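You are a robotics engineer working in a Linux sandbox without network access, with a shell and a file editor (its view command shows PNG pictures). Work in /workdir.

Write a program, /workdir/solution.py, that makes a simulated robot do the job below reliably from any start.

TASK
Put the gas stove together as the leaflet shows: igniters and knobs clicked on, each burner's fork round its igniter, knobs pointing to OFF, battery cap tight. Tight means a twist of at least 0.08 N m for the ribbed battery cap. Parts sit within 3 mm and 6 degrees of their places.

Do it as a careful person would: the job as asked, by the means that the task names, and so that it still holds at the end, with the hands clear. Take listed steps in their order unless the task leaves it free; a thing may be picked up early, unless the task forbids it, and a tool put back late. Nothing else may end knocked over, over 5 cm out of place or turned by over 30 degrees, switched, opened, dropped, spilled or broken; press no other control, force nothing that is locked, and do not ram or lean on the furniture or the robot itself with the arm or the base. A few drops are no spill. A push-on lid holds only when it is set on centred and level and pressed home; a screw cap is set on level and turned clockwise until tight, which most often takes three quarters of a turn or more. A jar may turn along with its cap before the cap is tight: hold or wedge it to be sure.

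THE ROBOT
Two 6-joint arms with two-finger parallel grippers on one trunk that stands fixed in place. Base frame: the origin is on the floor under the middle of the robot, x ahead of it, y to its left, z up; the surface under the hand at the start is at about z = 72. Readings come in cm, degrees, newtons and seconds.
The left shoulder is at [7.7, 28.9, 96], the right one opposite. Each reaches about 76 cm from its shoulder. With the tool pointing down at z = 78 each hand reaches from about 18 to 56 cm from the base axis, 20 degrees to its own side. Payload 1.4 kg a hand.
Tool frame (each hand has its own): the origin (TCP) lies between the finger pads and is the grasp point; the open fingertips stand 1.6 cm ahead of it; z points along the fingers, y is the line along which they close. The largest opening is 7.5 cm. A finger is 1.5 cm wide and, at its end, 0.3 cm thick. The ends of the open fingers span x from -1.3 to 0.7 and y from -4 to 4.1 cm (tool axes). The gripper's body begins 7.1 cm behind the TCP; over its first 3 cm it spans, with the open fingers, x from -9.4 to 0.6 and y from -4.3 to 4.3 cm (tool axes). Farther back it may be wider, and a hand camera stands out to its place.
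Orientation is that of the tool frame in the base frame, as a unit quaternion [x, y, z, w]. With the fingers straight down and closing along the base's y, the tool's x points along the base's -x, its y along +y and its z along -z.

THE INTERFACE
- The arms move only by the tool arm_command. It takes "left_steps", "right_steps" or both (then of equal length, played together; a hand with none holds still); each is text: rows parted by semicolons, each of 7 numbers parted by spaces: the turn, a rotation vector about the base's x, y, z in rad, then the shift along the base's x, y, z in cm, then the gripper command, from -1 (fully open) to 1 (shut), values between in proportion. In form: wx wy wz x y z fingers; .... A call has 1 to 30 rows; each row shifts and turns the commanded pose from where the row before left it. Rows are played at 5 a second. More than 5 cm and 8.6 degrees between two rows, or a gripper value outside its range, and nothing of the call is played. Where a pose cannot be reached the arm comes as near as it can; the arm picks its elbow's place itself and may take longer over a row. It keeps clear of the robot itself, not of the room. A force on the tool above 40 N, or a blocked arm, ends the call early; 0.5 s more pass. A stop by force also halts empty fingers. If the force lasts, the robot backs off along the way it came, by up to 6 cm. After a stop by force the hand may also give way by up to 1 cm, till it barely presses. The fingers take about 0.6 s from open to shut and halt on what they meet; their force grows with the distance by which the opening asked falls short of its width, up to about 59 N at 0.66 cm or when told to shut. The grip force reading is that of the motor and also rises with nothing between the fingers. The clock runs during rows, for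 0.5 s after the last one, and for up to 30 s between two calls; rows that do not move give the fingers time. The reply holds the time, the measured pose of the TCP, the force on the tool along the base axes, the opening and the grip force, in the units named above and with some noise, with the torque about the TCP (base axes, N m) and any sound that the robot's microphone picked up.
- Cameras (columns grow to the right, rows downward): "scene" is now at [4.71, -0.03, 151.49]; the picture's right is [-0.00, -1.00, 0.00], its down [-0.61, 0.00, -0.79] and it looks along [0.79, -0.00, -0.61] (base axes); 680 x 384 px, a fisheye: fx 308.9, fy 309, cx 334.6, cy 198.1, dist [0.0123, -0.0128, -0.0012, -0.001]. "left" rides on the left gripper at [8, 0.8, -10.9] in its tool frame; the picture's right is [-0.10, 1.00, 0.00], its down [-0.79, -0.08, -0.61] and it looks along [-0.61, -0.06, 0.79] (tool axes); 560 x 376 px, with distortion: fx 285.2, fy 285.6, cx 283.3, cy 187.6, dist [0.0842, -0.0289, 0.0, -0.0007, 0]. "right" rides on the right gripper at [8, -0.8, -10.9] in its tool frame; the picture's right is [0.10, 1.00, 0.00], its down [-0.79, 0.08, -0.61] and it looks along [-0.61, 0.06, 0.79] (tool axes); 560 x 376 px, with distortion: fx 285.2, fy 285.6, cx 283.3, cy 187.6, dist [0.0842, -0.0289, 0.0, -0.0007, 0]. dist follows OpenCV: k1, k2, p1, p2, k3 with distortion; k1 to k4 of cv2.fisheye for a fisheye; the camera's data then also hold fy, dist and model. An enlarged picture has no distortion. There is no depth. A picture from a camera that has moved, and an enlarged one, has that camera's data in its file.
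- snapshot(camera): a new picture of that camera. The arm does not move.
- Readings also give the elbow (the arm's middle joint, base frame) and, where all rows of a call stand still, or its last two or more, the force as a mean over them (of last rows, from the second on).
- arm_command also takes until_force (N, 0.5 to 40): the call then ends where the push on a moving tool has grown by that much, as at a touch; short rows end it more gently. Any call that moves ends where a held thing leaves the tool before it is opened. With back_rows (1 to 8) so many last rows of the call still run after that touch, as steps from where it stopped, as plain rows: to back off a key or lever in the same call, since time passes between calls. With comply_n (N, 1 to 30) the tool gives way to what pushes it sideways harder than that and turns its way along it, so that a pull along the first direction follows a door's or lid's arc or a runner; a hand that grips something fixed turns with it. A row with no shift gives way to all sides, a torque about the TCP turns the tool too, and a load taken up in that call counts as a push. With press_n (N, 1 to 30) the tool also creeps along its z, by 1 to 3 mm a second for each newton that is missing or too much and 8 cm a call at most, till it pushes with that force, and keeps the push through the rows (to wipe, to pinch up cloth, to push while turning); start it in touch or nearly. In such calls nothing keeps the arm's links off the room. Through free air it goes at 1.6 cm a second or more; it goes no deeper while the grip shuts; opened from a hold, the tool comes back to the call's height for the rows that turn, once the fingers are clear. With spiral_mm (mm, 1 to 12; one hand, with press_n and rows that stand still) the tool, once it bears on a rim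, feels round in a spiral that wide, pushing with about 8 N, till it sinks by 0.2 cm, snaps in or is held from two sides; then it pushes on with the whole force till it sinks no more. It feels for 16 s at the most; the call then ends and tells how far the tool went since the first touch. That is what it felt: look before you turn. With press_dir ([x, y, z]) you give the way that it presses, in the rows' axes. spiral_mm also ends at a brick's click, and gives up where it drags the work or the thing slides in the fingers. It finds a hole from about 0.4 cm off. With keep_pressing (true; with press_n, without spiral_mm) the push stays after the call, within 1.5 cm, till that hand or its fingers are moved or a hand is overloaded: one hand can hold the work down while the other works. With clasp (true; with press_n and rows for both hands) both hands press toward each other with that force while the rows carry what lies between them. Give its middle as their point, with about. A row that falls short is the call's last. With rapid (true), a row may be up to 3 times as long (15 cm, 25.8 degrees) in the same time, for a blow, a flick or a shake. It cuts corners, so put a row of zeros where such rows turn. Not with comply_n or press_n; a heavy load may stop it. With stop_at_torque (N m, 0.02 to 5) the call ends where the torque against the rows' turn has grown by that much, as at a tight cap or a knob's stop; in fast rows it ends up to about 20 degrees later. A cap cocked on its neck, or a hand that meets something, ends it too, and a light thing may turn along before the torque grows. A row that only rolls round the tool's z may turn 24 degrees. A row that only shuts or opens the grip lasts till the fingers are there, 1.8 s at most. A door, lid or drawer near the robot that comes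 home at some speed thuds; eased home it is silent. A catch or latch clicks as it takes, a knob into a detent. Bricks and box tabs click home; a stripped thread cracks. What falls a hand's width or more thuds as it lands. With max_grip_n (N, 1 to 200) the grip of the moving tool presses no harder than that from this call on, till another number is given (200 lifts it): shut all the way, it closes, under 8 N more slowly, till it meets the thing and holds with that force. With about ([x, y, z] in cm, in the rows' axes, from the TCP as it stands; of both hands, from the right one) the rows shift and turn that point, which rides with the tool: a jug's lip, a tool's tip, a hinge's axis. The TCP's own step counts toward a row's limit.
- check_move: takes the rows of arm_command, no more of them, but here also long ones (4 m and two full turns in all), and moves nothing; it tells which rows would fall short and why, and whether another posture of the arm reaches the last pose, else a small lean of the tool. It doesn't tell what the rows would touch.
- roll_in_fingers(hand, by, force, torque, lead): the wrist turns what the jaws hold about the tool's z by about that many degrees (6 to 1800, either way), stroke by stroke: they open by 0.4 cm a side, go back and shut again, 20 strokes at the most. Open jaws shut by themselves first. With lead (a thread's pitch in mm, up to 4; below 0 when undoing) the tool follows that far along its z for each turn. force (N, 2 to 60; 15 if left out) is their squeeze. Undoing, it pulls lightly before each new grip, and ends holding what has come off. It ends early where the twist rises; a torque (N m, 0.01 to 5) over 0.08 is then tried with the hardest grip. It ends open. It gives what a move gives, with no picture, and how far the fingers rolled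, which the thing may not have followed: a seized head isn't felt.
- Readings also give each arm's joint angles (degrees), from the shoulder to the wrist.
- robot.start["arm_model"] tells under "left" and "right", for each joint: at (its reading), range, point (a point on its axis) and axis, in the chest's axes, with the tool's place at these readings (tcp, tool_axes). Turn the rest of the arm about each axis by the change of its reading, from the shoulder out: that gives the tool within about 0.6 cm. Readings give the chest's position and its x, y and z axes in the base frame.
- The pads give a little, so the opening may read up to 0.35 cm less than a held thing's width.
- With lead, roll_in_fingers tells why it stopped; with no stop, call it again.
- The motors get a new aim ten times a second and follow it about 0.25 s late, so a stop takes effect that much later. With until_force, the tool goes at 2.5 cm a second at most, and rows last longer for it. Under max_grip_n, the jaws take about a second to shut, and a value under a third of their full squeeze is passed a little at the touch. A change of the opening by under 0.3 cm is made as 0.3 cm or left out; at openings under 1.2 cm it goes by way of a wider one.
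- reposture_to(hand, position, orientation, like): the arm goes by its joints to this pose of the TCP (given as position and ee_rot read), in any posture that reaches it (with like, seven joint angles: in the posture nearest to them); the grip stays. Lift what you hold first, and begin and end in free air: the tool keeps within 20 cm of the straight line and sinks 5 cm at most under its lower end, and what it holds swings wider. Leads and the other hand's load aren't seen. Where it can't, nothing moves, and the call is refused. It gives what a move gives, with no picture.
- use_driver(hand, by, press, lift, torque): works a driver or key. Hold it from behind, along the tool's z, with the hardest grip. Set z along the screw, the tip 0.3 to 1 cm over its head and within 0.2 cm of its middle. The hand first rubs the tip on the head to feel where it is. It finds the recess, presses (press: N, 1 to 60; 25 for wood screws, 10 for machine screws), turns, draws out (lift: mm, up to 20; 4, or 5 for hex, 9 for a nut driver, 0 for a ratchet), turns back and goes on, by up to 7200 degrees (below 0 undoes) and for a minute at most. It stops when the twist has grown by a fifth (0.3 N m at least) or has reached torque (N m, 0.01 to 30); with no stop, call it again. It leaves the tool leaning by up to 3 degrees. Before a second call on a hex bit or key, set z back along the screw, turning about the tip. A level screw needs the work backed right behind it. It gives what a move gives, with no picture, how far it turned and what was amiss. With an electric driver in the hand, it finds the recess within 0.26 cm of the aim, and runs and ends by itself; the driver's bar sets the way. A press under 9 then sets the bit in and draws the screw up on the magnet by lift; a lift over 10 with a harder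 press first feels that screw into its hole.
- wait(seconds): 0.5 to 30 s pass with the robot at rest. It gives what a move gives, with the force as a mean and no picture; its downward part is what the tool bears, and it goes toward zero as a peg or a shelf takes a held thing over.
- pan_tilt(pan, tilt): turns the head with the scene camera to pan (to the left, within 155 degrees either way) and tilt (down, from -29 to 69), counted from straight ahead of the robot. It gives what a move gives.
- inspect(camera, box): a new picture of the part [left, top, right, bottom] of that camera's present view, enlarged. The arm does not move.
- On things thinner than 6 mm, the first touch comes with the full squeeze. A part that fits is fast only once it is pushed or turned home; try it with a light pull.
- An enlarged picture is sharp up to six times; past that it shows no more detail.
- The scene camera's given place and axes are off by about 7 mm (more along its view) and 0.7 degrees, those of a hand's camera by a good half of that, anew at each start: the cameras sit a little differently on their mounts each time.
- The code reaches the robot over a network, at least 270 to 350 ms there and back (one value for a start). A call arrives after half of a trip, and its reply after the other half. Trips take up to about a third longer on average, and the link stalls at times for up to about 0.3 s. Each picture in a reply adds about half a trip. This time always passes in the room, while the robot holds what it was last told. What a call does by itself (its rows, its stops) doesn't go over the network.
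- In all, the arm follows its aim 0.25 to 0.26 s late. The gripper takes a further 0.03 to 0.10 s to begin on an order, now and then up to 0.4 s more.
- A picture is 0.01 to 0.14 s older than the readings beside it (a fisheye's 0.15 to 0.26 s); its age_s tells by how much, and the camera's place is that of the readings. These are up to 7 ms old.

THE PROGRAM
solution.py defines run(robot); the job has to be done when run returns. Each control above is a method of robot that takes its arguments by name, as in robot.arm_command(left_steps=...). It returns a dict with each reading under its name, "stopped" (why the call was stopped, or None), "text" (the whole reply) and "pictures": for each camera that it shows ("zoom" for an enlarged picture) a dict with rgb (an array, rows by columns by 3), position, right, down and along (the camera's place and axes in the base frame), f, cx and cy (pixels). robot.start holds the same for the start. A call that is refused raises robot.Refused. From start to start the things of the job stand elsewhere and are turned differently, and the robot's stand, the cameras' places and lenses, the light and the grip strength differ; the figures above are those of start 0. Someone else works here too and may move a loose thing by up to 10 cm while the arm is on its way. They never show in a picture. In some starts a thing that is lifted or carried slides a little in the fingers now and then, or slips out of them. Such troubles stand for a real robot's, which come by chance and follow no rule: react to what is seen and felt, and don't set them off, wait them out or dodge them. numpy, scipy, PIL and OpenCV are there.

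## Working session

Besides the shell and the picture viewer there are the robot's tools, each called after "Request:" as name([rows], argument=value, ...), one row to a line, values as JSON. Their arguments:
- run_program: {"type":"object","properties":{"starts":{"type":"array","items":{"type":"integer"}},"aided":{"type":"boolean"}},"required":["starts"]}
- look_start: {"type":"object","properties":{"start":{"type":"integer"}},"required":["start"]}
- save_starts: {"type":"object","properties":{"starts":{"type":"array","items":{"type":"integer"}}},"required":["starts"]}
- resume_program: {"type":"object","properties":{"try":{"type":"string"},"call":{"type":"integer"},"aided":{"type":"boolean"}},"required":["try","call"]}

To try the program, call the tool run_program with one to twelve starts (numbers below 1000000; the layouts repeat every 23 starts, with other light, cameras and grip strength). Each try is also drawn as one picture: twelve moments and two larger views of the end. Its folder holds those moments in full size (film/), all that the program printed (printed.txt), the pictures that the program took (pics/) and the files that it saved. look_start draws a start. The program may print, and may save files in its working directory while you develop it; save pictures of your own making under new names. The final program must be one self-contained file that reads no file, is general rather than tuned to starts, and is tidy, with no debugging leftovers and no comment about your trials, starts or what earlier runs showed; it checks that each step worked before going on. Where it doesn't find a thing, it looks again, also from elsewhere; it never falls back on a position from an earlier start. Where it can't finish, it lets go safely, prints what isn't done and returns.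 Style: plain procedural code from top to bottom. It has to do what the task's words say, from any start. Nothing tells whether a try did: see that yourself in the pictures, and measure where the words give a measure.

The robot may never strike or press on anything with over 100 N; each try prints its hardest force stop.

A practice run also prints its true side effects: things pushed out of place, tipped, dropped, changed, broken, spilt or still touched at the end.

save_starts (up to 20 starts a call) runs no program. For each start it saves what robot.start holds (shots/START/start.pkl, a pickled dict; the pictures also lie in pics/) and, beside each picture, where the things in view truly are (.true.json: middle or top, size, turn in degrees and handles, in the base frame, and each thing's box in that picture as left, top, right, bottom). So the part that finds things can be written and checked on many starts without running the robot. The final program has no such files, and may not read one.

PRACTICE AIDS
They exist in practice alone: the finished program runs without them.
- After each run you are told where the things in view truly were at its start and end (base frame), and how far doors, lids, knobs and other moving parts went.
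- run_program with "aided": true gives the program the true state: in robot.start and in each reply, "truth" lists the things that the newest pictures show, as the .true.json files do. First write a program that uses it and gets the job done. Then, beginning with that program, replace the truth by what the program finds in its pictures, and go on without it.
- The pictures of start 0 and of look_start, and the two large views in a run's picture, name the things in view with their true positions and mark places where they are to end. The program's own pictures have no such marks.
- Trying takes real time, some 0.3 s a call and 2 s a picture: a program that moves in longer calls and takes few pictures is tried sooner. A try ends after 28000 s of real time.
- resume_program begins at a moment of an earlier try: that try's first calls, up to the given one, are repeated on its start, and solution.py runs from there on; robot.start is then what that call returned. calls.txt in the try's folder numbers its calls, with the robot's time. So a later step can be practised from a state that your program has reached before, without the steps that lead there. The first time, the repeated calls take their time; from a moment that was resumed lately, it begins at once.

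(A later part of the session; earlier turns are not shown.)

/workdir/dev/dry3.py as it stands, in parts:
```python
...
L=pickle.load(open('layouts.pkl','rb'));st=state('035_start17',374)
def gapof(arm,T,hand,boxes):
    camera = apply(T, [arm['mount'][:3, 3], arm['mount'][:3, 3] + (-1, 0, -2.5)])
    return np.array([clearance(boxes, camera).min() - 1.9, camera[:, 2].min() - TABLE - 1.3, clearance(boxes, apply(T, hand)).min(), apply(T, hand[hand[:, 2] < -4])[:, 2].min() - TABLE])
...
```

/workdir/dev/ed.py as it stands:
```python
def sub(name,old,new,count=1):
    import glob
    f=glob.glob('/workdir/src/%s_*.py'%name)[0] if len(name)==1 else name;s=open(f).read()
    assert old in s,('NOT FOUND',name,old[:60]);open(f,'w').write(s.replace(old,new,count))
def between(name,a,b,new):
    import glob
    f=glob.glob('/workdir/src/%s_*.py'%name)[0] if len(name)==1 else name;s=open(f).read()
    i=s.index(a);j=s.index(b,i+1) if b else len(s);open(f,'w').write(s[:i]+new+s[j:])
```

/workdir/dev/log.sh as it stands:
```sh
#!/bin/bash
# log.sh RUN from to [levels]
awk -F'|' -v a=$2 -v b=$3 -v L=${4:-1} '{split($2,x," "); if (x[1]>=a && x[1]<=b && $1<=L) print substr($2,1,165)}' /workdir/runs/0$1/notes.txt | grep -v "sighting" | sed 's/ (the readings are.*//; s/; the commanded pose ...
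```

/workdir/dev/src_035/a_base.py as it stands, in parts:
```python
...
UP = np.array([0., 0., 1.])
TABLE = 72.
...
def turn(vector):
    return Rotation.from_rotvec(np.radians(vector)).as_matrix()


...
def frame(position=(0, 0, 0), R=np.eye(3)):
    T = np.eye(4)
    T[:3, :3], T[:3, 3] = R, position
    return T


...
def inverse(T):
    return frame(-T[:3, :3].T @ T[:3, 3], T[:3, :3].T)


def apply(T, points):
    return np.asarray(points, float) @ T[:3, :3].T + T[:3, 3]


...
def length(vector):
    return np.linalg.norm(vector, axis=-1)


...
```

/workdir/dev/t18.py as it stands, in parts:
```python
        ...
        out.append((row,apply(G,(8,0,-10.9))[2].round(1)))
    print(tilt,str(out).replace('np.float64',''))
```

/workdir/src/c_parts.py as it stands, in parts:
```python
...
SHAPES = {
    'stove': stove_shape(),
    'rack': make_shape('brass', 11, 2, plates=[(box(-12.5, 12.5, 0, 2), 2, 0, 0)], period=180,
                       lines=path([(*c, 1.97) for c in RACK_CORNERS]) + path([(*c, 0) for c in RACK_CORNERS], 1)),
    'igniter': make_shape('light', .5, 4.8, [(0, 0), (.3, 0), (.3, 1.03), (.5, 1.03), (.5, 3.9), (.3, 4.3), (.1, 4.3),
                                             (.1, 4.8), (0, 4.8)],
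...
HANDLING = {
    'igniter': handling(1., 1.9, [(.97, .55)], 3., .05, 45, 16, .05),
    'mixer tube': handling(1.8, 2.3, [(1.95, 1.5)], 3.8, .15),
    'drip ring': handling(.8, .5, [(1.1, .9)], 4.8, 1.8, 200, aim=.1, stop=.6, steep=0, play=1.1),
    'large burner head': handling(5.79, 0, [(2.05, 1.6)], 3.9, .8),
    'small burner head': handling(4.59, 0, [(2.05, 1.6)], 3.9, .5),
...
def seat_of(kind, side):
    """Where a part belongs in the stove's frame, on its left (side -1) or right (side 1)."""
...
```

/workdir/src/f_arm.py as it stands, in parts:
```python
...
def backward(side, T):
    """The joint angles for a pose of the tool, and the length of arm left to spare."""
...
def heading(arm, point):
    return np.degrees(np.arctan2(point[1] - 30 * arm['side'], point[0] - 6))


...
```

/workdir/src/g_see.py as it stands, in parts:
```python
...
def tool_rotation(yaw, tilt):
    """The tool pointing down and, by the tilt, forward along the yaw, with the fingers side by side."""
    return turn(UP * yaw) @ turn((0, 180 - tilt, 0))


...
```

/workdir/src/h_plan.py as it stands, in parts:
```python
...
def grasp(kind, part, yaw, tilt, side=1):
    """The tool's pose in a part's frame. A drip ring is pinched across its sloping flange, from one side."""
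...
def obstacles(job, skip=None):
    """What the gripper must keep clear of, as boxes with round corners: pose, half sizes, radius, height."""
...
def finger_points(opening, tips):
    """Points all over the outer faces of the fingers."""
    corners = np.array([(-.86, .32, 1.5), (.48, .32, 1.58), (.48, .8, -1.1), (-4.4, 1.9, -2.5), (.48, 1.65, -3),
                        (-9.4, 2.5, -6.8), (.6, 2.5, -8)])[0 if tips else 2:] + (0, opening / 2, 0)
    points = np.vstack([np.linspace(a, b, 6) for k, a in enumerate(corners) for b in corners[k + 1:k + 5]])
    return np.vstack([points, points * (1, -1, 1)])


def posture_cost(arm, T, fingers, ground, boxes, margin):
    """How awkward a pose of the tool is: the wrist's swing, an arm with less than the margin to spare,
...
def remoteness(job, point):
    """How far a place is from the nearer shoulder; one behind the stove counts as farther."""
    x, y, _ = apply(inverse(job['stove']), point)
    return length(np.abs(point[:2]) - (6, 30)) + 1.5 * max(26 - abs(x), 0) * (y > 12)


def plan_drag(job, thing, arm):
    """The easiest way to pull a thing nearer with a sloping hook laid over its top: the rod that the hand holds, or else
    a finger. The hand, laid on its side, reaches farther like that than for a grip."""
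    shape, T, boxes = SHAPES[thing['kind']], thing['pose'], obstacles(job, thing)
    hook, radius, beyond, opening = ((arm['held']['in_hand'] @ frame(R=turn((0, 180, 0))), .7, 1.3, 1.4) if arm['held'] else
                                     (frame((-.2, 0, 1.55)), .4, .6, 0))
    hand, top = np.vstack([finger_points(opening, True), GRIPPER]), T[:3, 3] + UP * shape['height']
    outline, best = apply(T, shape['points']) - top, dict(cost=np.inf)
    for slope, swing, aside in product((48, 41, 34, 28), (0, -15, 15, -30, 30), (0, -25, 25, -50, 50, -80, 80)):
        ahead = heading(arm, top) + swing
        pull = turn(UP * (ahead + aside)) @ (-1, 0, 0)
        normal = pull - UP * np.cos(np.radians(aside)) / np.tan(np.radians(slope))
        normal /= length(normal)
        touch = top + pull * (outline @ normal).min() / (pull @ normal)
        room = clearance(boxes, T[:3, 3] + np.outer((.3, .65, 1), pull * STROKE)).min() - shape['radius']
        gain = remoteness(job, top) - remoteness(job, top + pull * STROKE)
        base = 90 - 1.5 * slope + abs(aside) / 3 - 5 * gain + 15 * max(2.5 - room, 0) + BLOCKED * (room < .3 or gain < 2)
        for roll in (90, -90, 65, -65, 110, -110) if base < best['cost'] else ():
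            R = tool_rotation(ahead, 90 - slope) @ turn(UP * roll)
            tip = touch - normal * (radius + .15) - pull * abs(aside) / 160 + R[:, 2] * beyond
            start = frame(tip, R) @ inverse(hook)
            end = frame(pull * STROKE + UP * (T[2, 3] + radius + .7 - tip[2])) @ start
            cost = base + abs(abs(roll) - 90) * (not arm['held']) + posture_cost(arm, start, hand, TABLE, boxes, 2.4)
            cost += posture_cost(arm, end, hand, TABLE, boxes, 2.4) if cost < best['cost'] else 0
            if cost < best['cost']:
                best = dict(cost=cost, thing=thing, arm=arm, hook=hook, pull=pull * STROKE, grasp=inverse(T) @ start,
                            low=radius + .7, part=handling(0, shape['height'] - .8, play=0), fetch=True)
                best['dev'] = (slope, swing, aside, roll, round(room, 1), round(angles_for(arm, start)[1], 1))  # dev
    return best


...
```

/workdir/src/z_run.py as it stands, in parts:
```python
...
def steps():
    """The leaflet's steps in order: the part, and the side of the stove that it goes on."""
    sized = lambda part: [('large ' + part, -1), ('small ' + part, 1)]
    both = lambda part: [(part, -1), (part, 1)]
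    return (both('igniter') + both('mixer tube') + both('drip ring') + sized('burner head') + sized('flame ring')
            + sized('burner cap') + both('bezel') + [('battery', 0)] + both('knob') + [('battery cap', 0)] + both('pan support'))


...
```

```bash
cd /workdir/dev; python - <<'E'
from ed import *
sub('h',"product((48, 41, 34, 28), (0, -15, 15, -30, 30), (0, -25, 25, -50, 50, -80, 80))","product(range(50, 27, -4), range(-32, 33, 8), (0, -22, 22, -45, 45, -68, 68))")
sub('h',"for roll in (90, -90, 65, -65, 110, -110) if","for roll in (90, -90, 75, -75, 60, -60, 108, -108) if")
sub('h',"UP * (T[2, 3] + radius + .7 - tip[2])","UP * (T[2, 3] + radius + .9 - tip[2])")
sub('h',"low=radius + .7,","low=radius + .9,")
sub('h',"""            cost = base + abs(abs(roll) - 90) * (not arm['held']) + posture_cost(arm, start, hand, TABLE, boxes, 2.4)
            cost += posture_cost(arm, end, hand, TABLE, boxes, 2.4) if cost < best['cost'] else 0
""","""            spare = backward(arm['side'], start)[1]
            cost = base + abs(abs(roll) - 90) * (not arm['held']) + 12 * max(3 - spare, 0) if spare > -.5 else np.inf
            for pose in (start, end):
                cost += posture_cost(arm, pose, hand, TABLE, boxes, 1.5) if cost < best['cost'] else 0
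""")
E
python dry2.py 0,1,2,3,5,6,8,11,12,13,16,17 | sed 's/np.float64//g'
```

```text
0 3  | right tilt 10 cost 19 fetch True [ 14. -19.   0.]
      battery cap 45 (38, -8, 22, -60, (1.9), (1.7)) | left tilt 20 cost 20 fetch False [ 0. -8.  3.]
1 3  | right tilt 5 cost 18 fetch True [ 11. -26.   0.]
      knob 32 (38, 0, 45, -75, (3.4), (2.9)) | left tilt 20 cost 20 fetch False [ 0. -8.  3.]
2 3  | right tilt 25 cost 33 fetch True [ 16. -10.   6.]
      battery cap 26 (38, -24, 0, -108, (5.5), (2.3)) | left tilt 10 cost 10 fetch False [ 0. -8.  3.]
3 3  | right tilt 0 cost 11 fetch True [ 19. -19.   0.]
      battery cap 31 (30, 0, 0, -108, (3.8), (3.3)) | left tilt 15 cost 19 fetch False [ 0. -8.  3.]
5 3  | left tilt 5 cost 17 fetch True [ -0. -24.   0.]
      knob -5 (38, 0, 0, -108, (2.8), (3.6)) | left tilt 20 cost 20 fetch False [ 0. -8.  3.]
6 4  | right tilt 5 cost 16 fetch True [ 14. -25.   0.]
      battery cap 59 (34, -8, 22, -60, (2.2), (2.2)) | left tilt 20 cost 20 fetch False [ 0. -8.  3.]
8 3  | right tilt 5 cost 14 fetch True [ 14. -19.   0.]
      battery cap 24 (34, 0, 0, -108, (5.4), (3.2)) | left tilt 10 cost 10 fetch False [-0. -8.  3.]
11 5  | left tilt 0 cost 12 fetch True [-22. -17.   0.]
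      knob 67 (30, -16, -45, -60, (9.0), (1.9))
      knob 32 (34, -8, 0, -60, (6.2), (2.6)) | left tilt 15 cost 18 fetch False [ 0. -8.  3.]
12 7  | right tilt 15 cost 23 fetch True [ 16. -10.   6.]
      knob 4 (42, -8, 0, -60, (4.6), (3.3))
      battery cap 26 (42, -8, 0, -108, (3.6), (2.0)) | left tilt 30 cost 30 fetch False [-0. -8.  3.]
13 2  | right tilt 20 cost 28 fetch True [ 16. -10.   6.]
      knob 23 (50, -8, 45, -60, (1.7), (3.0)) | left tilt 35 cost 35 fetch False [ 0. -8.  3.]
16 5  | left tilt 0 cost 8 fetch True [-12. -19.   0.]
      knob 19 (30, 0, 0, -108, (7.5), (3.7)) | right tilt 40 cost 43 fetch True [ -5. -10.   6.]
      knob 18 (50, -32, 0, -108, (1.6), (4.3)) | left tilt 15 cost 15 fetch False [ 0. -8.  3.]
17 12  | left tilt 5 cost 8 fetch True [ -5. -10.   6.]
      knob 100 (42, -8, -68, -75, (6.8), (0.4))
      knob 33 (38, -8, -68, -108, (6.4), (2.4))
      knob 9 (34, 0, -22, -108, (4.5), (3.3)) | right tilt 35 cost 38 fetch True [ -5. -10.   6.]
      battery cap 133 (34, 24, -68, 60, (9.1), (0.5)) | left tilt 5 cost 6 fetch False [-0. -8.  3.]
```

View /tmp/m.png

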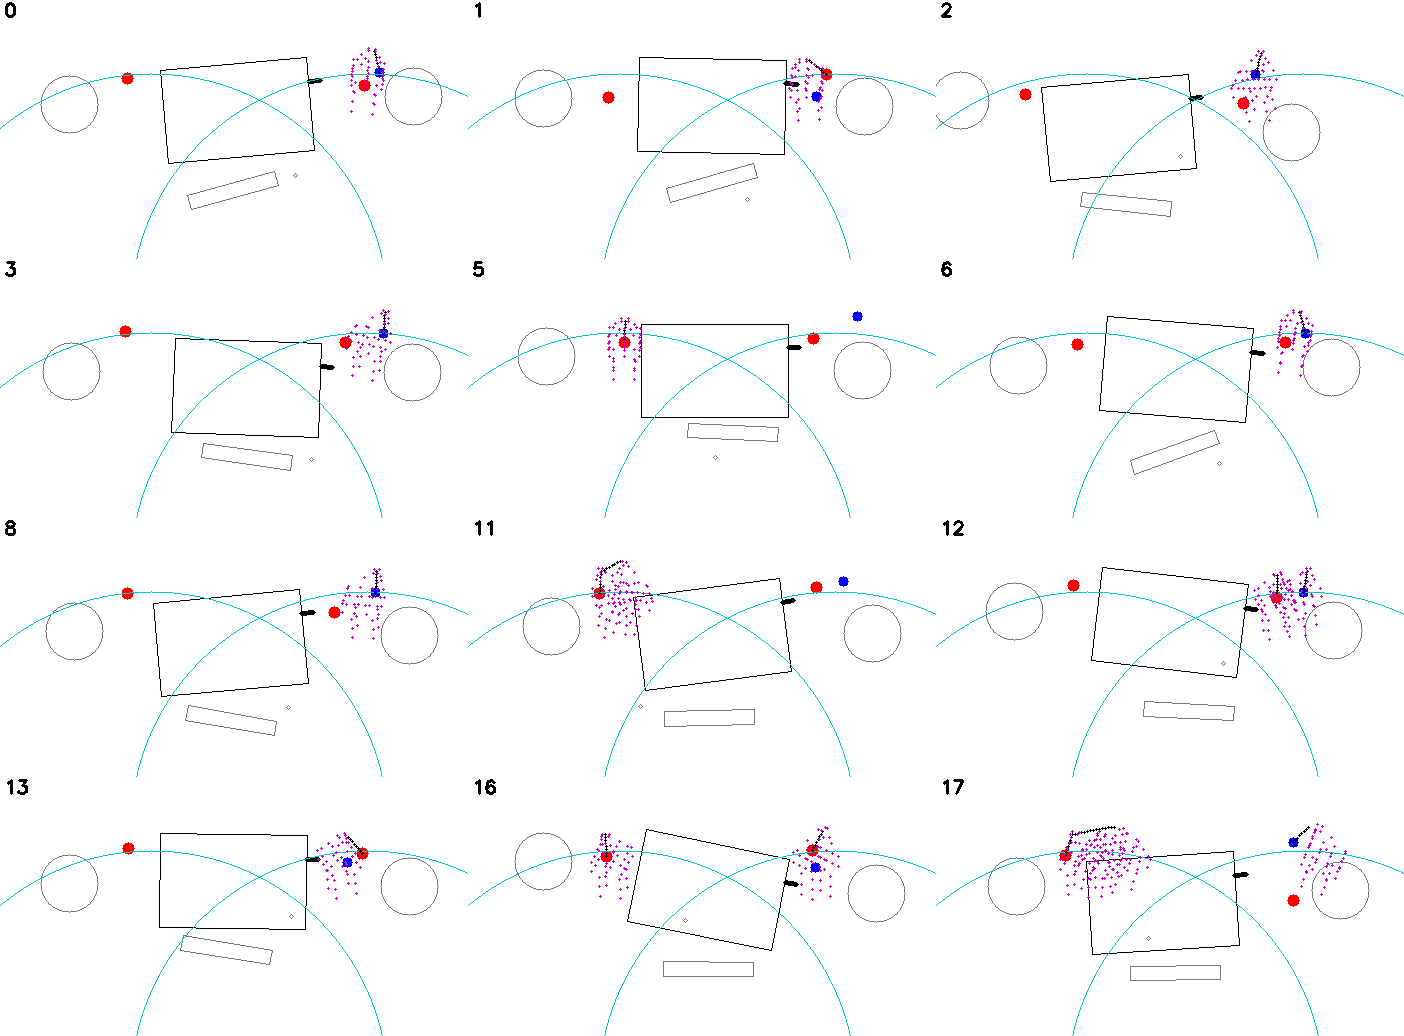

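```bash
cd /workdir/dev; python - <<'E'
exec(open('dry3.py').read().split('for s,kind,name')[0])
s,kind,name=17,'battery cap','right'
S,th=L[s];keepk=('knob','battery cap','pan support')
job=dict(stove=S,things=[dict(t) for t in th if t['kind'] in keepk],seated=[(k,seat_of(k,sd)) for k,sd in steps()[:14]],lost=[],arms={n:dict(a,errors=a["errors"]*0,views=6,raked=False,held=None) for n,a in st['arms'].items()})
arm=job['arms'][name];thing=max([t for t in job['things'] if t['kind']==kind],key=lambda t:remoteness(job,t['pose'][:3,3]))
shape, T, boxes = SHAPES[kind], thing['pose'], obstacles(job, thing)
hand, top = np.vstack([finger_points(1.4, True), GRIPPER]), T[:3, 3] + UP * shape['height'];outline=apply(T, shape['points']) - top
hook=inverse(grasp('battery',HANDLING['battery'],0,35))@frame(R=turn((0,180,0)));aside=0
for slope,swing,roll in product((30,38),(-32,-24,-8,8,24,32),(-108,-90,75,90)):
    ahead = heading(arm, top) + swing;pull = turn(UP * (ahead + aside)) @ (-1, 0, 0)
    normal = pull - UP * np.cos(np.radians(aside)) / np.tan(np.radians(slope));normal /= length(normal)
    touch = top + pull * (outline @ normal).min() / (pull @ normal)
    R = tool_rotation(ahead, 90 - slope) @ turn(UP * roll);tip = touch - normal * (.7 + .15) - pull * abs(aside) / 160 + R[:, 2] * 1.3
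    start = frame(tip, R) @ inverse(hook);end = frame(pull * STROKE + UP * (T[2, 3] + 1.6 - tip[2])) @ start
    q,sp=backward(arm['side'],start)
    if sp>0: print(slope,swing,roll,q.round(),round(sp,1),gapof(arm,start,hand,boxes).round(1),gapof(arm,end,hand,boxes).round(1),[round(posture_cost(arm,p,hand,TABLE,boxes,1.5),0) for p in (start,end)])
E
```

```text
30 -32 -108 [  1.  77.  52.  -5.  84. -89.] 2.9 [ 4.5 10.1  2.7  5.8] [3.5 9.  2.9 4.7] [np.float64(10.0), np.float64(9.0)]
30 -32 -90 [  2.  77.  60. -22.  86. -73.] 4.1 [1.  6.5 2.1 4.2] [-0.1  5.5  2.1  3.2] [np.float64(8.0), np.float64(234.0)]
30 -24 -108 [ -1.  76.  53.  -4.  76. -95.] 3.0 [ 4.8 10.1  2.3  5.8] [3.5 9.  1.1 4.7] [np.float64(15.0), np.float64(14.0)]
30 -24 -90 [ -1.  76.  61. -22.  77. -78.] 4.4 [1.  6.5 0.8 4.2] [-0.1  5.5  1.4  3.2] [np.float64(14.0), np.float64(240.0)]
30 -8 -108 [  -5.   79.   45.    6.   60. -109.] 1.9 [ 6.3 10.1  2.   5.8] [3.5 9.  0.  4.7] [np.float64(24.0), np.float64(249.0)]
30 -8 -90 [ -6.  78.  56. -15.  58. -88.] 3.5 [2.3 6.5 0.5 4.2] [-0.1  5.5  0.   3.2] [np.float64(29.0), np.float64(251.0)]
30 -8 75 [  8.  85.  45. -15. 139.  80.] 1.9 [4.4 2.5 3.  3.2] [-0.2  1.4  1.1  2.1] [np.float64(31.0), np.float64(267.0)]
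30 -8 90 [  8.  88.  32.   9. 139. 102.] 0.6 [4.6 5.5 2.3 4.2] [2.1 4.4 1.3 3.2] [np.float64(59.0), np.float64(34.0)]
30 8 -90 [ -10.   88.   32.    9.   41. -102.] 0.6 [4.9 6.5 0.5 4.2] [0.7 5.5 0.  3.2] [np.float64(65.0), np.float64(259.0)]
30 8 75 [  3.  79.  61. -31. 120.  70.] 4.3 [3.9 2.5 1.5 3.2] [4.3 1.4 0.  2.1] [np.float64(21.0), np.float64(246.0)]
30 8 90 [  3.  78.  56. -15. 122.  88.] 3.5 [5.4 5.5 1.8 4.2] [3.9 4.4 0.  3.2] [np.float64(23.0), np.float64(248.0)]
30 24 75 [ -2.  78.  64. -36. 100.  64.] 5.0 [4.5 2.5 0.7 3.2] [-0.5  1.4  0.   2.1] [np.float64(13.0), np.float64(269.0)]
30 24 90 [ -1.  76.  61. -22. 103.  78.] 4.4 [6.4 5.5 1.2 4.2] [3.  4.4 0.  3.2] [np.float64(13.0), np.float64(237.0)]
30 32 75 [ -4.  79.  62. -35.  90.  61.] 4.6 [2.9 2.5 0.6 3.2] [-1.   1.4  0.   2.1] [np.float64(8.0), np.float64(312.0)]
30 32 90 [ -4.  77.  60. -22.  94.  73.] 4.1 [6.1 5.5 1.2 4.2] [1.9 4.4 0.  3.2] [np.float64(8.0), np.float64(231.0)]
38 -32 -108 [  0.  81.  36.  13.  81. -86.] 1.0 [ 5.2 10.5  3.6  6.9] [4.2 9.7 3.2 6. ] [np.float64(27.0), np.float64(10.0)]
38 -32 -90 [  1.  77.  52.  -8.  83. -70.] 2.8 [1.8 7.3 2.9 5.6] [1.  6.5 3.9 4.7] [np.float64(9.0), np.float64(8.0)]
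38 -24 -108 [ -2.  81.  36.  15.  73. -93.] 0.9 [ 5.6 10.5  3.2  6.9] [4.2 9.7 1.6 6. ] [np.float64(33.0), np.float64(15.0)]
38 -24 -90 [ -1.  77.  52.  -7.  74. -75.] 2.9 [1.8 7.3 2.2 5.6] [1.  6.5 1.8 4.7] [np.float64(14.0), np.float64(13.0)]
38 -8 -90 [ -6.  80.  43.   3.  58. -88.] 1.7 [3.5 7.3 2.1 5.6] [1.  6.5 0.  4.7] [np.float64(23.0), np.float64(248.0)]
38 -8 75 [  7.  89.  29.   7. 138.  83.] 0.4 [4.5 3.7 4.6 4.6] [0.8 2.8 2.2 3.8] [np.float64(62.0), np.float64(32.0)]
38 8 75 [  3.  78.  54. -15. 120.  70.] 3.1 [4.5 3.7 3.4 4.6] [4.4 2.8 0.6 3.8] [np.float64(21.0), np.float64(24.0)]
38 8 90 [  4.  80.  43.   3. 122.  88.] 1.7 [6.5 6.4 3.5 5.6] [4.4 5.5 0.6 4.7] [np.float64(23.0), np.float64(28.0)]
38 24 75 [ -1.  76.  59. -22. 102.  61.] 3.9 [5.6 3.7 2.4 4.6] [1.  2.8 0.  3.8] [np.float64(11.0), np.float64(235.0)]
38 24 90 [ -1.  77.  52.  -7. 106.  75.] 2.9 [6.8 6.4 3.  5.6] [4.4 5.5 0.2 4.7] [np.float64(14.0), np.float64(30.0)]
38 32 75 [ -4.  77.  58. -22.  92.  57.] 3.7 [4.1 3.7 1.7 4.6] [-0.1  2.8  0.   3.8] [np.float64(6.0), np.float64(234.0)]
38 32 90 [-3. 77. 52. -8. 97. 70.] 2.8 [7.5 6.4 2.7 5.6] [3.1 5.5 0.  4.7] [np.float64(9.0), np.float64(232.0)]
```

```bash
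cd /workdir/dev; python - <<'E'
from ed import *
sub('h',"""    hook, radius, beyond, opening = ((arm['held']['in_hand'] @ frame(R=turn((0, 180, 0))), .7, 1.3, 1.4) if arm['held'] else
                                     (frame((-.2, 0, 1.55)), .4, .6, 0))
""","""    hook, radius, beyond, opening = frame((-.2, 0, 1.55)), .4, .6, 0
    if arm['held']:
        rod = arm['held']['in_hand']
        hook, radius, beyond, opening = frame(rod[:3, 3], turn((0, np.degrees(np.arcsin(-rod[0, 2])), 0))), .7, 1.3, 1.4
""")
E
python dry2.py 0,1,2,3,5,6,8,11,12,13,16,17 | sed 's/np.float64//g'
```

```text
0 4  | right tilt 10 cost 19 fetch True [ 14. -19.   0.]
      battery cap 43 (34, -8, 22, -75, (1.9), (2.6)) | left tilt 20 cost 20 fetch False [ 0. -8.  3.]
1 4  | right tilt 5 cost 18 fetch True [ 11. -26.   0.]
      knob 40 (38, 0, 0, -60, (0.9), (3.2)) | left tilt 20 cost 20 fetch False [ 0. -8.  3.]
2 3  | right tilt 25 cost 33 fetch True [ 16. -10.   6.]
      battery cap 24 (46, 16, 0, 60, (7.9), (1.7)) | left tilt 10 cost 10 fetch False [ 0. -8.  3.]
3 3  | right tilt 0 cost 11 fetch True [ 19. -19.   0.]
      battery cap 31 (38, 0, 0, -108, (3.8), (2.6)) | left tilt 15 cost 19 fetch False [ 0. -8.  3.]
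5 3  | left tilt 5 cost 17 fetch True [ -0. -24.   0.]
      knob 4 (42, 0, 0, -75, (2.8), (3.2)) | left tilt 20 cost 20 fetch False [ 0. -8.  3.]
6 4  | right tilt 5 cost 16 fetch True [ 14. -25.   0.]
      battery cap 47 (38, 0, 0, -60, (1.3), (1.8)) | left tilt 20 cost 20 fetch False [ 0. -8.  3.]
8 3  | right tilt 5 cost 14 fetch True [ 14. -19.   0.]
      battery cap 23 (34, 0, 0, 60, (5.4), (2.9)) | left tilt 10 cost 10 fetch False [-0. -8.  3.]
11 4  | left tilt 0 cost 12 fetch True [-22. -17.   0.]
      knob 45 (30, 0, -22, -108, (5.9), (1.4))
      knob 11 (46, 0, 0, -108, (4.1), (2.9)) | left tilt 15 cost 18 fetch False [ 0. -8.  3.]
12 6  | right tilt 15 cost 23 fetch True [ 16. -10.   6.]
      knob 15 (42, 8, 0, 60, (5.0), (2.7))
      battery cap 29 (42, -8, 0, -75, (2.7), (1.8)) | left tilt 30 cost 30 fetch False [-0. -8.  3.]
13 2  | right tilt 20 cost 28 fetch True [ 16. -10.   6.]
      knob 24 (46, 24, 22, 60, (2.4), (3.1)) | left tilt 35 cost 35 fetch False [ 0. -8.  3.]
16 4  | left tilt 0 cost 8 fetch True [-12. -19.   0.]
      knob 19 (42, 0, 0, -108, (7.5), (2.9)) | right tilt 40 cost 43 fetch True [ -5. -10.   6.]
      knob -1 (50, 32, 0, 60, (4.1), (4.0)) | left tilt 15 cost 15 fetch False [ 0. -8.  3.]
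17 9  | left tilt 5 cost 8 fetch True [ -5. -10.   6.]
      knob 87 (42, -8, -68, -90, (6.8), (0.6))
      knob 33 (42, -8, -68, -108, (6.4), (2.2))
      knob 14 (38, 0, -22, -90, (4.5), (3.3)) | right tilt 35 cost 38 fetch True [ -5. -10.   6.]
      battery cap 23 (50, 16, 0, 60, (4.2), (2.2)) | left tilt 5 cost 6 fetch False [-0. -8.  3.]
```

```bash
cd /workdir; python dev/build.py --level 0 "ONLY={11:(14,),17:(14,),12:(14,),0:(14,)}"
```

```text
built 1937 lines
```

Request:
run_program(starts=[11,17,12,0])

```text
start 11: the program ran to its end; ended at 232 s after 105 calls; force stops 0; side effects: none; picture: runs/036_start11/film.png
truly, at the start (base frame, cm): cream gas stove middle [59.9, 4.4, 75.9], turned -82.0 degrees; brass mixer tube middle [36.1, 14.6, 74.6], turned -88.0 degrees; drip ring middle [41.4, 53.5, 72.9], turned -85.0 degrees; large burner head middle [57.0, 34.7, 73.4], turned -89.0 degrees; large flame ring middle [48.1, 34.8, 72.6], turned -63.0 degrees; large burner cap middle [38.2, 36.7, 72.7], turned -75.0 degrees; black pan support middle [61.6, 50.4, 74.4], turned -96.0 degrees; chrome knob bezel middle [37.2, 24.3, 72.4], turned -112.0 degrees; brass mixer tube middle [36.7, -5.4, 74.6], turned -88.0 degrees; drip ring middle [42.1, -40.2, 72.9], turned -89.0 degrees; small burner head middle [59.0, -23.5, 73.4], turned -90.0 degrees; small flame ring middle [51.4, -25.0, 72.6], turned -113.0 degrees; small burner cap middle [39.9, -24.3, 72.7], turned -96.0 degrees; black pan support middle [60.2, -39.1, 74.4], turned -94.0 degrees; chrome knob bezel middle [36.9, -16.9, 72.4], turned -84.0 degrees; green igniter battery middle [36.4, 4.6, 75.1], turned -88.0 degrees
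truly, at the end (base frame, cm): cream gas stove middle [59.9, 4.4, 75.9], turned -82.0 degrees; brass mixer tube middle [36.1, 14.6, 74.6], turned -88.0 degrees; drip ring middle [41.4, 53.5, 72.9], turned -85.0 degrees; large burner head middle [57.0, 34.7, 73.4], turned -89.0 degrees; large flame ring middle [48.1, 34.8, 72.6], turned -63.0 degrees; large burner cap middle [38.2, 36.7, 72.7], turned -75.0 degrees; black pan support middle [61.6, 50.4, 74.4], turned -96.0 degrees; chrome knob bezel middle [37.2, 24.3, 72.4], turned -112.0 degrees; brass mixer tube middle [36.7, -5.4, 74.6], turned -88.0 degrees; drip ring middle [42.1, -40.2, 72.9], turned -89.0 degrees; small burner head middle [59.0, -23.5, 73.4], turned -90.0 degrees; small flame ring middle [51.4, -25.0, 72.6], turned -113.0 degrees; small burner cap middle [39.9, -24.3, 72.7], turned -96.0 degrees; black pan support middle [60.2, -39.1, 74.4], turned -94.0 degrees; chrome knob bezel middle [36.9, -16.9, 72.4], turned -84.0 degrees; green igniter battery middle [51.5, 4.4, 77.7], turned -59.0 degrees
38 ==  14 battery 0 t 143
83 ==  fetched t 242
104 ==  end t 279
Not done: the igniter on the right
Not done: the mixer tube on the left
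Not done: the mixer tube on the right
Not done: the drip ring on the left
Not done: the drip ring on the right
Not done: the large burner head on the left
Not done: the small burner head on the right
Not done: the large flame ring on the left
Not done: the small flame ring on the right
Not done: the large burner cap on the left
Not done: the small burner cap on the right
Not done: the bezel on the left
Not done: the bezel on the right
Not done: the battery in the middle
Not done: the knob on the left
Not done: the knob on the right
Not done: the battery cap in the middle
Not done: the pan support on the left
Not done: the pan support on the right

start 17: the program ran to its end; ended at 359 s after 163 calls; force stops 0; side effects: none; picture: runs/036_start17/film.png
truly, at the start (base frame, cm): cream gas stove middle [58.2, 7.0, 75.9], turned -86.0 degrees; brass mixer tube middle [38.5, 13.0, 74.6], turned -90.0 degrees; drip ring middle [43.4, 50.7, 72.9], turned -106.0 degrees; large burner head middle [59.3, 34.6, 73.4], turned -86.0 degrees; large flame ring middle [45.7, 34.9, 72.6], turned -91.0 degrees; large burner cap middle [37.4, 32.4, 72.7], turned -110.0 degrees; black pan support middle [62.5, 48.9, 74.4], turned -83.0 degrees; chrome knob bezel middle [36.9, 22.2, 72.4], turned -67.0 degrees; brass mixer tube middle [38.6, -7.0, 74.6], turned -90.0 degrees; drip ring middle [41.4, -36.3, 72.9], turned -95.0 degrees; small burner head middle [60.7, -19.9, 73.4], turned -91.0 degrees; small flame ring middle [50.3, -20.5, 72.6], turned -78.0 degrees; small burner cap middle [42.1, -23.5, 72.7], turned -104.0 degrees; black pan support middle [61.4, -41.4, 74.4], turned -98.0 degrees; chrome knob bezel middle [36.6, -15.5, 72.4],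 turned -83.0 degrees; green igniter battery middle [38.5, 3.0, 75.1], turned -90.0 degrees
truly, at the end (base frame, cm): cream gas stove middle [58.2, 7.0, 75.9], turned -86.0 degrees; brass mixer tube middle [38.4, 13.0, 74.6], turned -90.0 degrees; drip ring middle [43.4, 50.7, 72.9], turned -106.0 degrees; large burner head middle [59.3, 34.6, 73.4], turned -86.0 degrees; large flame ring middle [45.7, 34.9, 72.6], turned -91.0 degrees; large burner cap middle [37.4, 32.4, 72.7], turned -110.0 degrees; black pan support middle [62.5, 48.9, 74.4], turned -83.0 degrees; chrome knob bezel middle [36.9, 22.2, 72.4], turned -67.0 degrees; brass mixer tube middle [38.6, -7.0, 74.6], turned -90.0 degrees; drip ring middle [41.4, -36.3, 72.9], turned -95.0 degrees; small burner head middle [60.7, -19.9, 73.4], turned -91.0 degrees; small flame ring middle [50.3, -20.5, 72.6], turned -78.0 degrees; small burner cap middle [42.1, -23.5, 72.7], turned -104.0 degrees; black pan support middle [61.4, -41.4, 74.4], turned -98.0 degrees; chrome knob bezel middle [36.6, -15.5, 72.4], turned -83.0 degrees; green igniter battery middle [49.7, 7.6, 77.7], turned -57.0 degrees
38 ==  14 battery 0 t 145
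109 ==  fetched t 326
137 ==  fetched t 394
162 ==  end t 448
Not done: the igniter on the right
Not done: the mixer tube on the left
Not done: the mixer tube on the right
Not done: the drip ring on the left
Not done: the drip ring on the right
Not done: the large burner head on the left
Not done: the small burner head on the right
Not done: the large flame ring on the left
Not done: the small flame ring on the right
Not done: the large burner cap on the left
Not done: the small burner cap on the right
Not done: the bezel on the left
Not done: the bezel on the right
Not done: the battery in the middle
Not done: the knob on the left
Not done: the knob on the right
Not done: the battery cap in the middle
Not done: the pan support on the left
Not done: the pan support on the right

start 12: the program ran to its end; ended at 221 s after 92 calls; force stops 0; side effects: none; picture: runs/036_start12/film.png
truly, at the start (base frame, cm): cream gas stove middle [62.9, 6.0, 75.9], turned -97.0 degrees; brass mixer tube middle [38.6, 11.9, 74.6], turned -93.0 degrees; drip ring middle [40.0, 52.4, 72.9], turned -103.0 degrees; large flame ring middle [47.2, 36.7, 72.6], turned -80.0 degrees; large burner cap middle [35.5, 35.9, 72.7], turned -86.0 degrees; black pan support middle [66.1, 50.3, 74.4], turned -55.0 degrees; chrome knob bezel middle [36.9, 24.0, 72.4], turned -105.0 degrees; brass mixer tube middle [37.5, -8.1, 74.6], turned -93.0 degrees; drip ring middle [43.0, -44.1, 72.9], turned -89.0 degrees; small burner head middle [60.0, -23.3, 73.4], turned -97.0 degrees; small flame ring middle [52.0, -22.8, 72.6], turned -90.0 degrees; small burner cap middle [37.7, -22.5, 72.7], turned -106.0 degrees; black pan support middle [60.4, -38.4, 74.4], turned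 -94.0 degrees; chrome knob bezel middle [44.8, -21.6, 72.4], turned -99.0 degrees; green igniter battery middle [38.1, 1.9, 75.1], turned -93.0 degrees; white igniter middle [38.3, 6.9, 75.4], turned -93.0 degrees
truly, at the end (base frame, cm): cream gas stove middle [62.9, 6.0, 75.9], turned -97.0 degrees; brass mixer tube middle [38.6, 11.9, 74.6], turned -93.0 degrees; drip ring middle [40.0, 52.4, 72.9], turned -103.0 degrees; large burner head middle [59.3, 34.0, 73.4], turned -90.0 degrees; large flame ring middle [47.2, 36.7, 72.6], turned -80.0 degrees; large burner cap middle [35.5, 35.9, 72.7], turned -86.0 degrees; black pan support middle [66.1, 50.3, 74.4], turned -55.0 degrees; chrome knob bezel middle [36.9, 24.0, 72.4], turned -105.0 degrees; brass mixer tube middle [37.5, -8.1, 74.6], turned -93.0 degrees; drip ring middle [43.0, -44.1, 72.9], turned -89.0 degrees; small burner head middle [60.0, -23.3, 73.4], turned -97.0 degrees; small flame ring middle [52.0, -22.8, 72.6], turned -90.0 degrees; small burner cap middle [37.7, -22.5, 72.7], turned -106.0 degrees; black pan support middle [60.4, -38.4, 74.4], turned -94.0 degrees; chrome knob bezel middle [44.8, -21.6, 72.4], turned -99.0 degrees; green igniter battery middle [54.7, 8.2, 77.7], turned -86.0 degrees
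38 ==  14 battery 0 t 153
68 ==  fetched t 214
91 ==  end t 257
Not done: the igniter on the right
Not done: the mixer tube on the left
Not done: the mixer tube on the right
Not done: the drip ring on the left
Not done: the drip ring on the right
Not done: the large burner head on the left
Not done: the small burner head on the right
Not done: the large flame ring on the left
Not done: the small flame ring on the right
Not done: the large burner cap on the left
Not done: the small burner cap on the right
Not done: the bezel on the left
Not done: the bezel on the right
Not done: the battery in the middle
Not done: the knob on the left
Not done: the knob on the right
Not done: the battery cap in the middle
Not done: the pan support on the left
Not done: the pan support on the right

start 0: the program ran to its end; ended at 162 s after 67 calls; force stops 0; side effects: none; picture: runs/036_start0/film.png
truly, at the start (base frame, cm): cream gas stove middle [61.2, 4.7, 75.9], turned -85.0 degrees; brass mixer tube middle [36.6, 14.8, 74.6], turned -75.0 degrees; drip ring middle [41.0, 45.6, 72.9], turned -88.0 degrees; large burner head middle [58.4, 33.6, 73.4], turned -64.0 degrees; large flame ring middle [49.2, 33.0, 72.6], turned -89.0 degrees; large burner cap middle [37.1, 31.5, 72.7], turned -92.0 degrees; black pan support middle [62.6, 52.5, 74.4], turned -97.0 degrees; chrome knob bezel middle [34.8, 23.2, 72.4], turned -78.0 degrees; brass mixer tube middle [41.9, -4.5, 74.6], turned -75.0 degrees; drip ring middle [44.8, -42.6, 72.9], turned -107.0 degrees; small burner head middle [56.9, -28.3, 73.4], turned -82.0 degrees; small flame ring middle [46.8, -23.9, 72.6], turned -99.0 degrees; small burner cap middle [36.7, -22.2, 72.7], turned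 -84.0 degrees; black pan support middle [64.9, -43.3, 74.4], turned -92.0 degrees; chrome knob bezel middle [39.3, -14.3, 72.4], turned -102.0 degrees; green igniter battery middle [39.3, 5.1, 75.1], turned -75.0 degrees
truly, at the end (base frame, cm): cream gas stove middle [61.2, 4.7, 75.9], turned -85.0 degrees; brass mixer tube middle [36.6, 14.8, 74.6], turned -75.0 degrees; drip ring middle [41.0, 45.6, 72.9], turned -88.0 degrees; large burner head middle [58.4, 33.6, 73.4], turned -64.0 degrees; large flame ring middle [49.2, 33.0, 72.6], turned -89.0 degrees; large burner cap middle [37.1, 31.5, 72.7], turned -92.0 degrees; black pan support middle [62.6, 52.5, 74.4], turned -97.0 degrees; chrome knob bezel middle [34.8, 23.2, 72.4], turned -78.0 degrees; brass mixer tube middle [41.9, -4.5, 74.6], turned -75.0 degrees; drip ring middle [44.8, -42.6, 72.9], turned -107.0 degrees; small burner head middle [56.9, -28.3, 73.4], turned -82.0 degrees; small flame ring middle [46.8, -23.9, 72.6], turned -99.0 degrees; small burner cap middle [36.7, -22.2, 72.7], turned -84.0 degrees; black pan support middle [64.9, -43.3, 74.4], turned -92.0 degrees; chrome knob bezel middle [39.3, -14.3, 72.4], turned -102.0 degrees; green igniter battery middle [52.8, 5.1, 77.7], turned -66.0 degrees
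38 ==  14 battery 0 t 146
66 ==  end t 197
Not done: the igniter on the right
Not done: the mixer tube on the left
Not done: the mixer tube on the right
Not done: the drip ring on the left
Not done: the drip ring on the right
Not done: the large burner head on the left
Not done: the small burner head on the right
Not done: the large flame ring on the left
Not done: the small flame ring on the right
Not done: the large burner cap on the left
Not done: the small burner cap on the right
Not done: the bezel on the left
Not done: the bezel on the right
Not done: the battery in the middle
Not done: the knob on the left
Not done: the knob on the right
Not done: the battery cap in the middle
Not done: the pan support on the left
Not done: the pan support on the right
```

```bash
cd /workdir/dev; ./log.sh 36_start11 38 84 1; ./log.sh 36_start17 38 140 1 | grep -v "held\|stove 0"
```

```text
38 calibrate 0.95 [0.16,-0.05,-0.09,0.08,-0.13,0.09]
38 errors [-0.21,-0.48,-0.5,1.55,-1.69,-0.04,-0.5,0.26,0.28,3.15,-1.64,1.63,-0.09,-0.01,0.03,0.03,0.,-0.01,0.3,-0.22,0.7]
38 ==  14 battery 0 t 143
41 thing battery 0.37 [-0.09,0.14,-0.,-0.47,-2.36,-0.09] 0.49
42 thing battery 0.80 [-0.24,-0.15,0.,0.18,-2.94,-0.06] 0.52
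44 thing battery 0.83 [-0.26,-0.04,-0.,-0.17,-0.2,0.01] 0.52
46 thing battery 0.86 [-0.14,0.,-0.,-0.01,-0.05,0.02] 0.55
49 down [-0.34,-0.17,0.27,0.14,-0.07,0.31] [-1.5,1.4,1.7]
51 gripped 1.26 [-0.14,0.19,0.27,0.07,-0.04,0.2] gap 0.19
53 held 0.85 [0.25,0.79,-0.,0.1,0.,0.02]
53 rake 40.08 (30, 0, -22, -108, np.float64(5.9), np.float64(2.0))
56 thing knob 0.77 [0.27,-0.58,-1.56,0.08,0.05,0.01] 0.01
58 thing knob 0.88 [0.11,-0.09,-0.14,-0.02,0.16,0.01] 0.02
59 hook [0.27,0.27,0.96,0.16,-0.09,0.79]
60 hook low [0.32,1.05,1.,-0.15,-0.07,-0.39] 0.71
62 dragged [0.01,-0.38,-0.03,-5.42,2.13,-0.98] 0.13 [7.,1.,-4.4]
65 thing knob 0.90 [-0.21,0.05,4.82,3.3,-0.14,0.06] 0.08
66 held 0.84 [-0.08,0.47,-0.09,-0.06,0.01,0.08]
66 rake 25.05 (34, 0, 0, -108, np.float64(4.3), np.float64(3.4))
68 thing knob 0.87 [0.01,-0.16,-0.09,-0.1,-0.02,-0.02] 0.06
70 thing knob 0.84 [0.2,-0.04,-0.01,0.03,0.05,-0.] 0.05
72 hook [-0.43,-0.47,-0.15,-0.02,0.14,0.99]
73 hook low [-0.54,0.33,-0.07,-0.35,0.2,-0.19] 0.80
75 dragged [-0.09,-2.38,0.08,-5.24,-0.17,0.37] 1.36 [7.,1.7,-4.2]
78 thing knob 0.80 [-0.1,-0.28,-6.75,1.67,-0.13,0.07] 0.12
83 ==  fetched t 242
83 plan battery False 15.52 left 15.00
38 calibrate 0.95 [0.01,0.17,-0.05,0.01,-0.05,-0.07]
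38 errors [-0.13,-0.94,-0.51,-1.63,0.39,0.29,0.1,0.27,0.22,-3.79,-2.18,-2.85,0.05,0.08,-0.09,-0.02,0.01,0.,0.54,-0.04,0.04]
38 ==  14 battery 0 t 145
41 thing battery 0.83 [-0.17,-0.13,-0.,0.05,-1.36,-0.01] 0.57
43 thing battery 0.81 [-0.22,0.13,-0.,-0.2,-0.24,-0.] 0.56
45 thing battery 0.88 [-0.05,0.07,-0.,-0.,-0.01,0.01] 0.57
46 down [0.04,-0.23,0.25,0.23,0.12,-0.01] [-0.9,1.3,1.1]
48 gripped 1.27 [0.19,-0.01,0.33,-0.03,-0.19,-0.09] gap -0.09
50 rake 141.46 (42, -16, -68, 75, np.float64(7.4), np.float64(0.3))
52 thing knob 0.83 [-0.22,0.09,3.99,-0.05,-0.34,-0.04] -0.04
54 thing knob 0.82 [0.04,-0.04,-0.05,0.01,0.12,-0.07] -0.10
58 hook [-0.43,-3.1,-0.31,0.58,-0.29,-0.26]
59 hook low [-0.5,-3.02,-0.36,0.54,-0.21,-0.44] 0.03
61 dragged [-0.25,-0.87,0.31,0.31,6.,-0.6] -0.14 [10.4,-0.5,-3.4]
64 thing knob 0.81 [-0.34,-0.26,24.73,0.48,-1.45,0.12] 0.01
65 rake 71.80 (42, -8, -68, 75, np.float64(6.8), np.float64(0.8))
67 thing knob 0.84 [0.09,0.15,-0.39,-0.09,0.36,-0.01] -0.01
69 thing knob 0.82 [-0.08,-0.03,0.05,-0.,0.17,-0.07] -0.08
72 hook [0.83,0.72,0.65,-0.27,0.13,0.97]
73 hook low [0.81,1.46,0.71,-0.53,0.18,0.05] 0.51
75 dragged [0.05,-0.6,-0.32,-0.92,5.67,-0.23] 0.23 [9.4,-1.7,-3.5]
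78 thing knob 0.90 [-0.03,-0.07,2.59,1.51,-1.75,0.12] 0.04
79 rake 42.34 (38, 0, -45, -108, np.float64(5.8), np.float64(1.4))
82 thing knob 0.66 [0.27,0.26,-4.29,-0.15,0.35,-0.02] 0.01
84 thing knob 0.74 [0.21,-0.23,-0.49,0.03,0.35,0.05] 0.06
84 hook [-0.21,-0.44,0.47,0.25,-0.01,0.91]
85 hook low [-0.23,0.9,0.59,-0.27,-0.1,-0.86] -0.11
87 dragged [-0.07,-0.55,-0.37,-4.01,3.91,-0.79] -0.03 [9.7,0.9,-2.5]
90 thing knob 0.81 [0.24,-0.2,4.53,3.12,-0.83,0.05] 0.10
91 rake 24.21 (38, 0, -22, -90, np.float64(5.5), np.float64(2.0))
93 thing knob 0.75 [0.3,-0.18,-0.33,-0.13,0.03,-0.03] 0.07
95 thing knob 0.75 [0.14,0.02,-0.12,0.02,0.08,-0.02] 0.05
98 hook [0.21,-0.12,0.35,-0.01,0.,1.05]
99 hook low [0.23,0.68,0.42,-0.35,0.01,-0.11] 0.74
101 dragged [-0.07,-1.7,-0.57,-5.04,1.58,-0.06] 0.79 [8.2,0.6,-2.6]
104 thing knob 0.68 [0.09,0.07,-6.55,0.88,-0.46,0.07] 0.13
109 ==  fetched t 326
113 thing battery 0.87 [-0.12,0.19,0.,0.21,-0.11,0.02] 6.22
115 thing battery 0.87 [0.01,-0.13,0.,-0.01,-0.01,-0.] 6.22
116 down [-0.15,0.24,0.2,-0.26,-0.17,0.01] [-1.1,-1.5,2.]
118 gripped 1.27 [0.14,-0.14,0.18,-0.26,-0.09,0.16] gap -0.01
120 rake 36.56 (34, -32, 0, -90, np.float64(7.8), np.float64(1.4))
122 thing battery cap 0.82 [0.1,0.03,0.,0.24,0.08,-0.13] -0.11
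124 thing battery cap 0.85 [0.01,0.07,0.,0.3,0.05,-0.07] -0.18
126 hook [0.69,-0.88,0.99,-0.39,0.11,1.29]
127 hook low [0.82,0.07,1.02,-0.77,0.11,-0.] 0.97
129 dragged [-0.25,-1.55,-0.03,-4.63,2.88,-0.11] 0.86 [8.7,-0.6,-3.2]
132 thing battery cap 0.84 [0.01,-0.06,0.,0.95,-0.75,-0.01] -0.20
137 ==  fetched t 394
137 plan battery False 15.77 left 10.00
140 thing battery 0.84 [0.14,0.19,0.,0.07,0.03,-0.05] 6.15
```

```bash
cd /workdir/dev; python show.py 36_start17 4 340 hook:r
```

```text
(no output)
```

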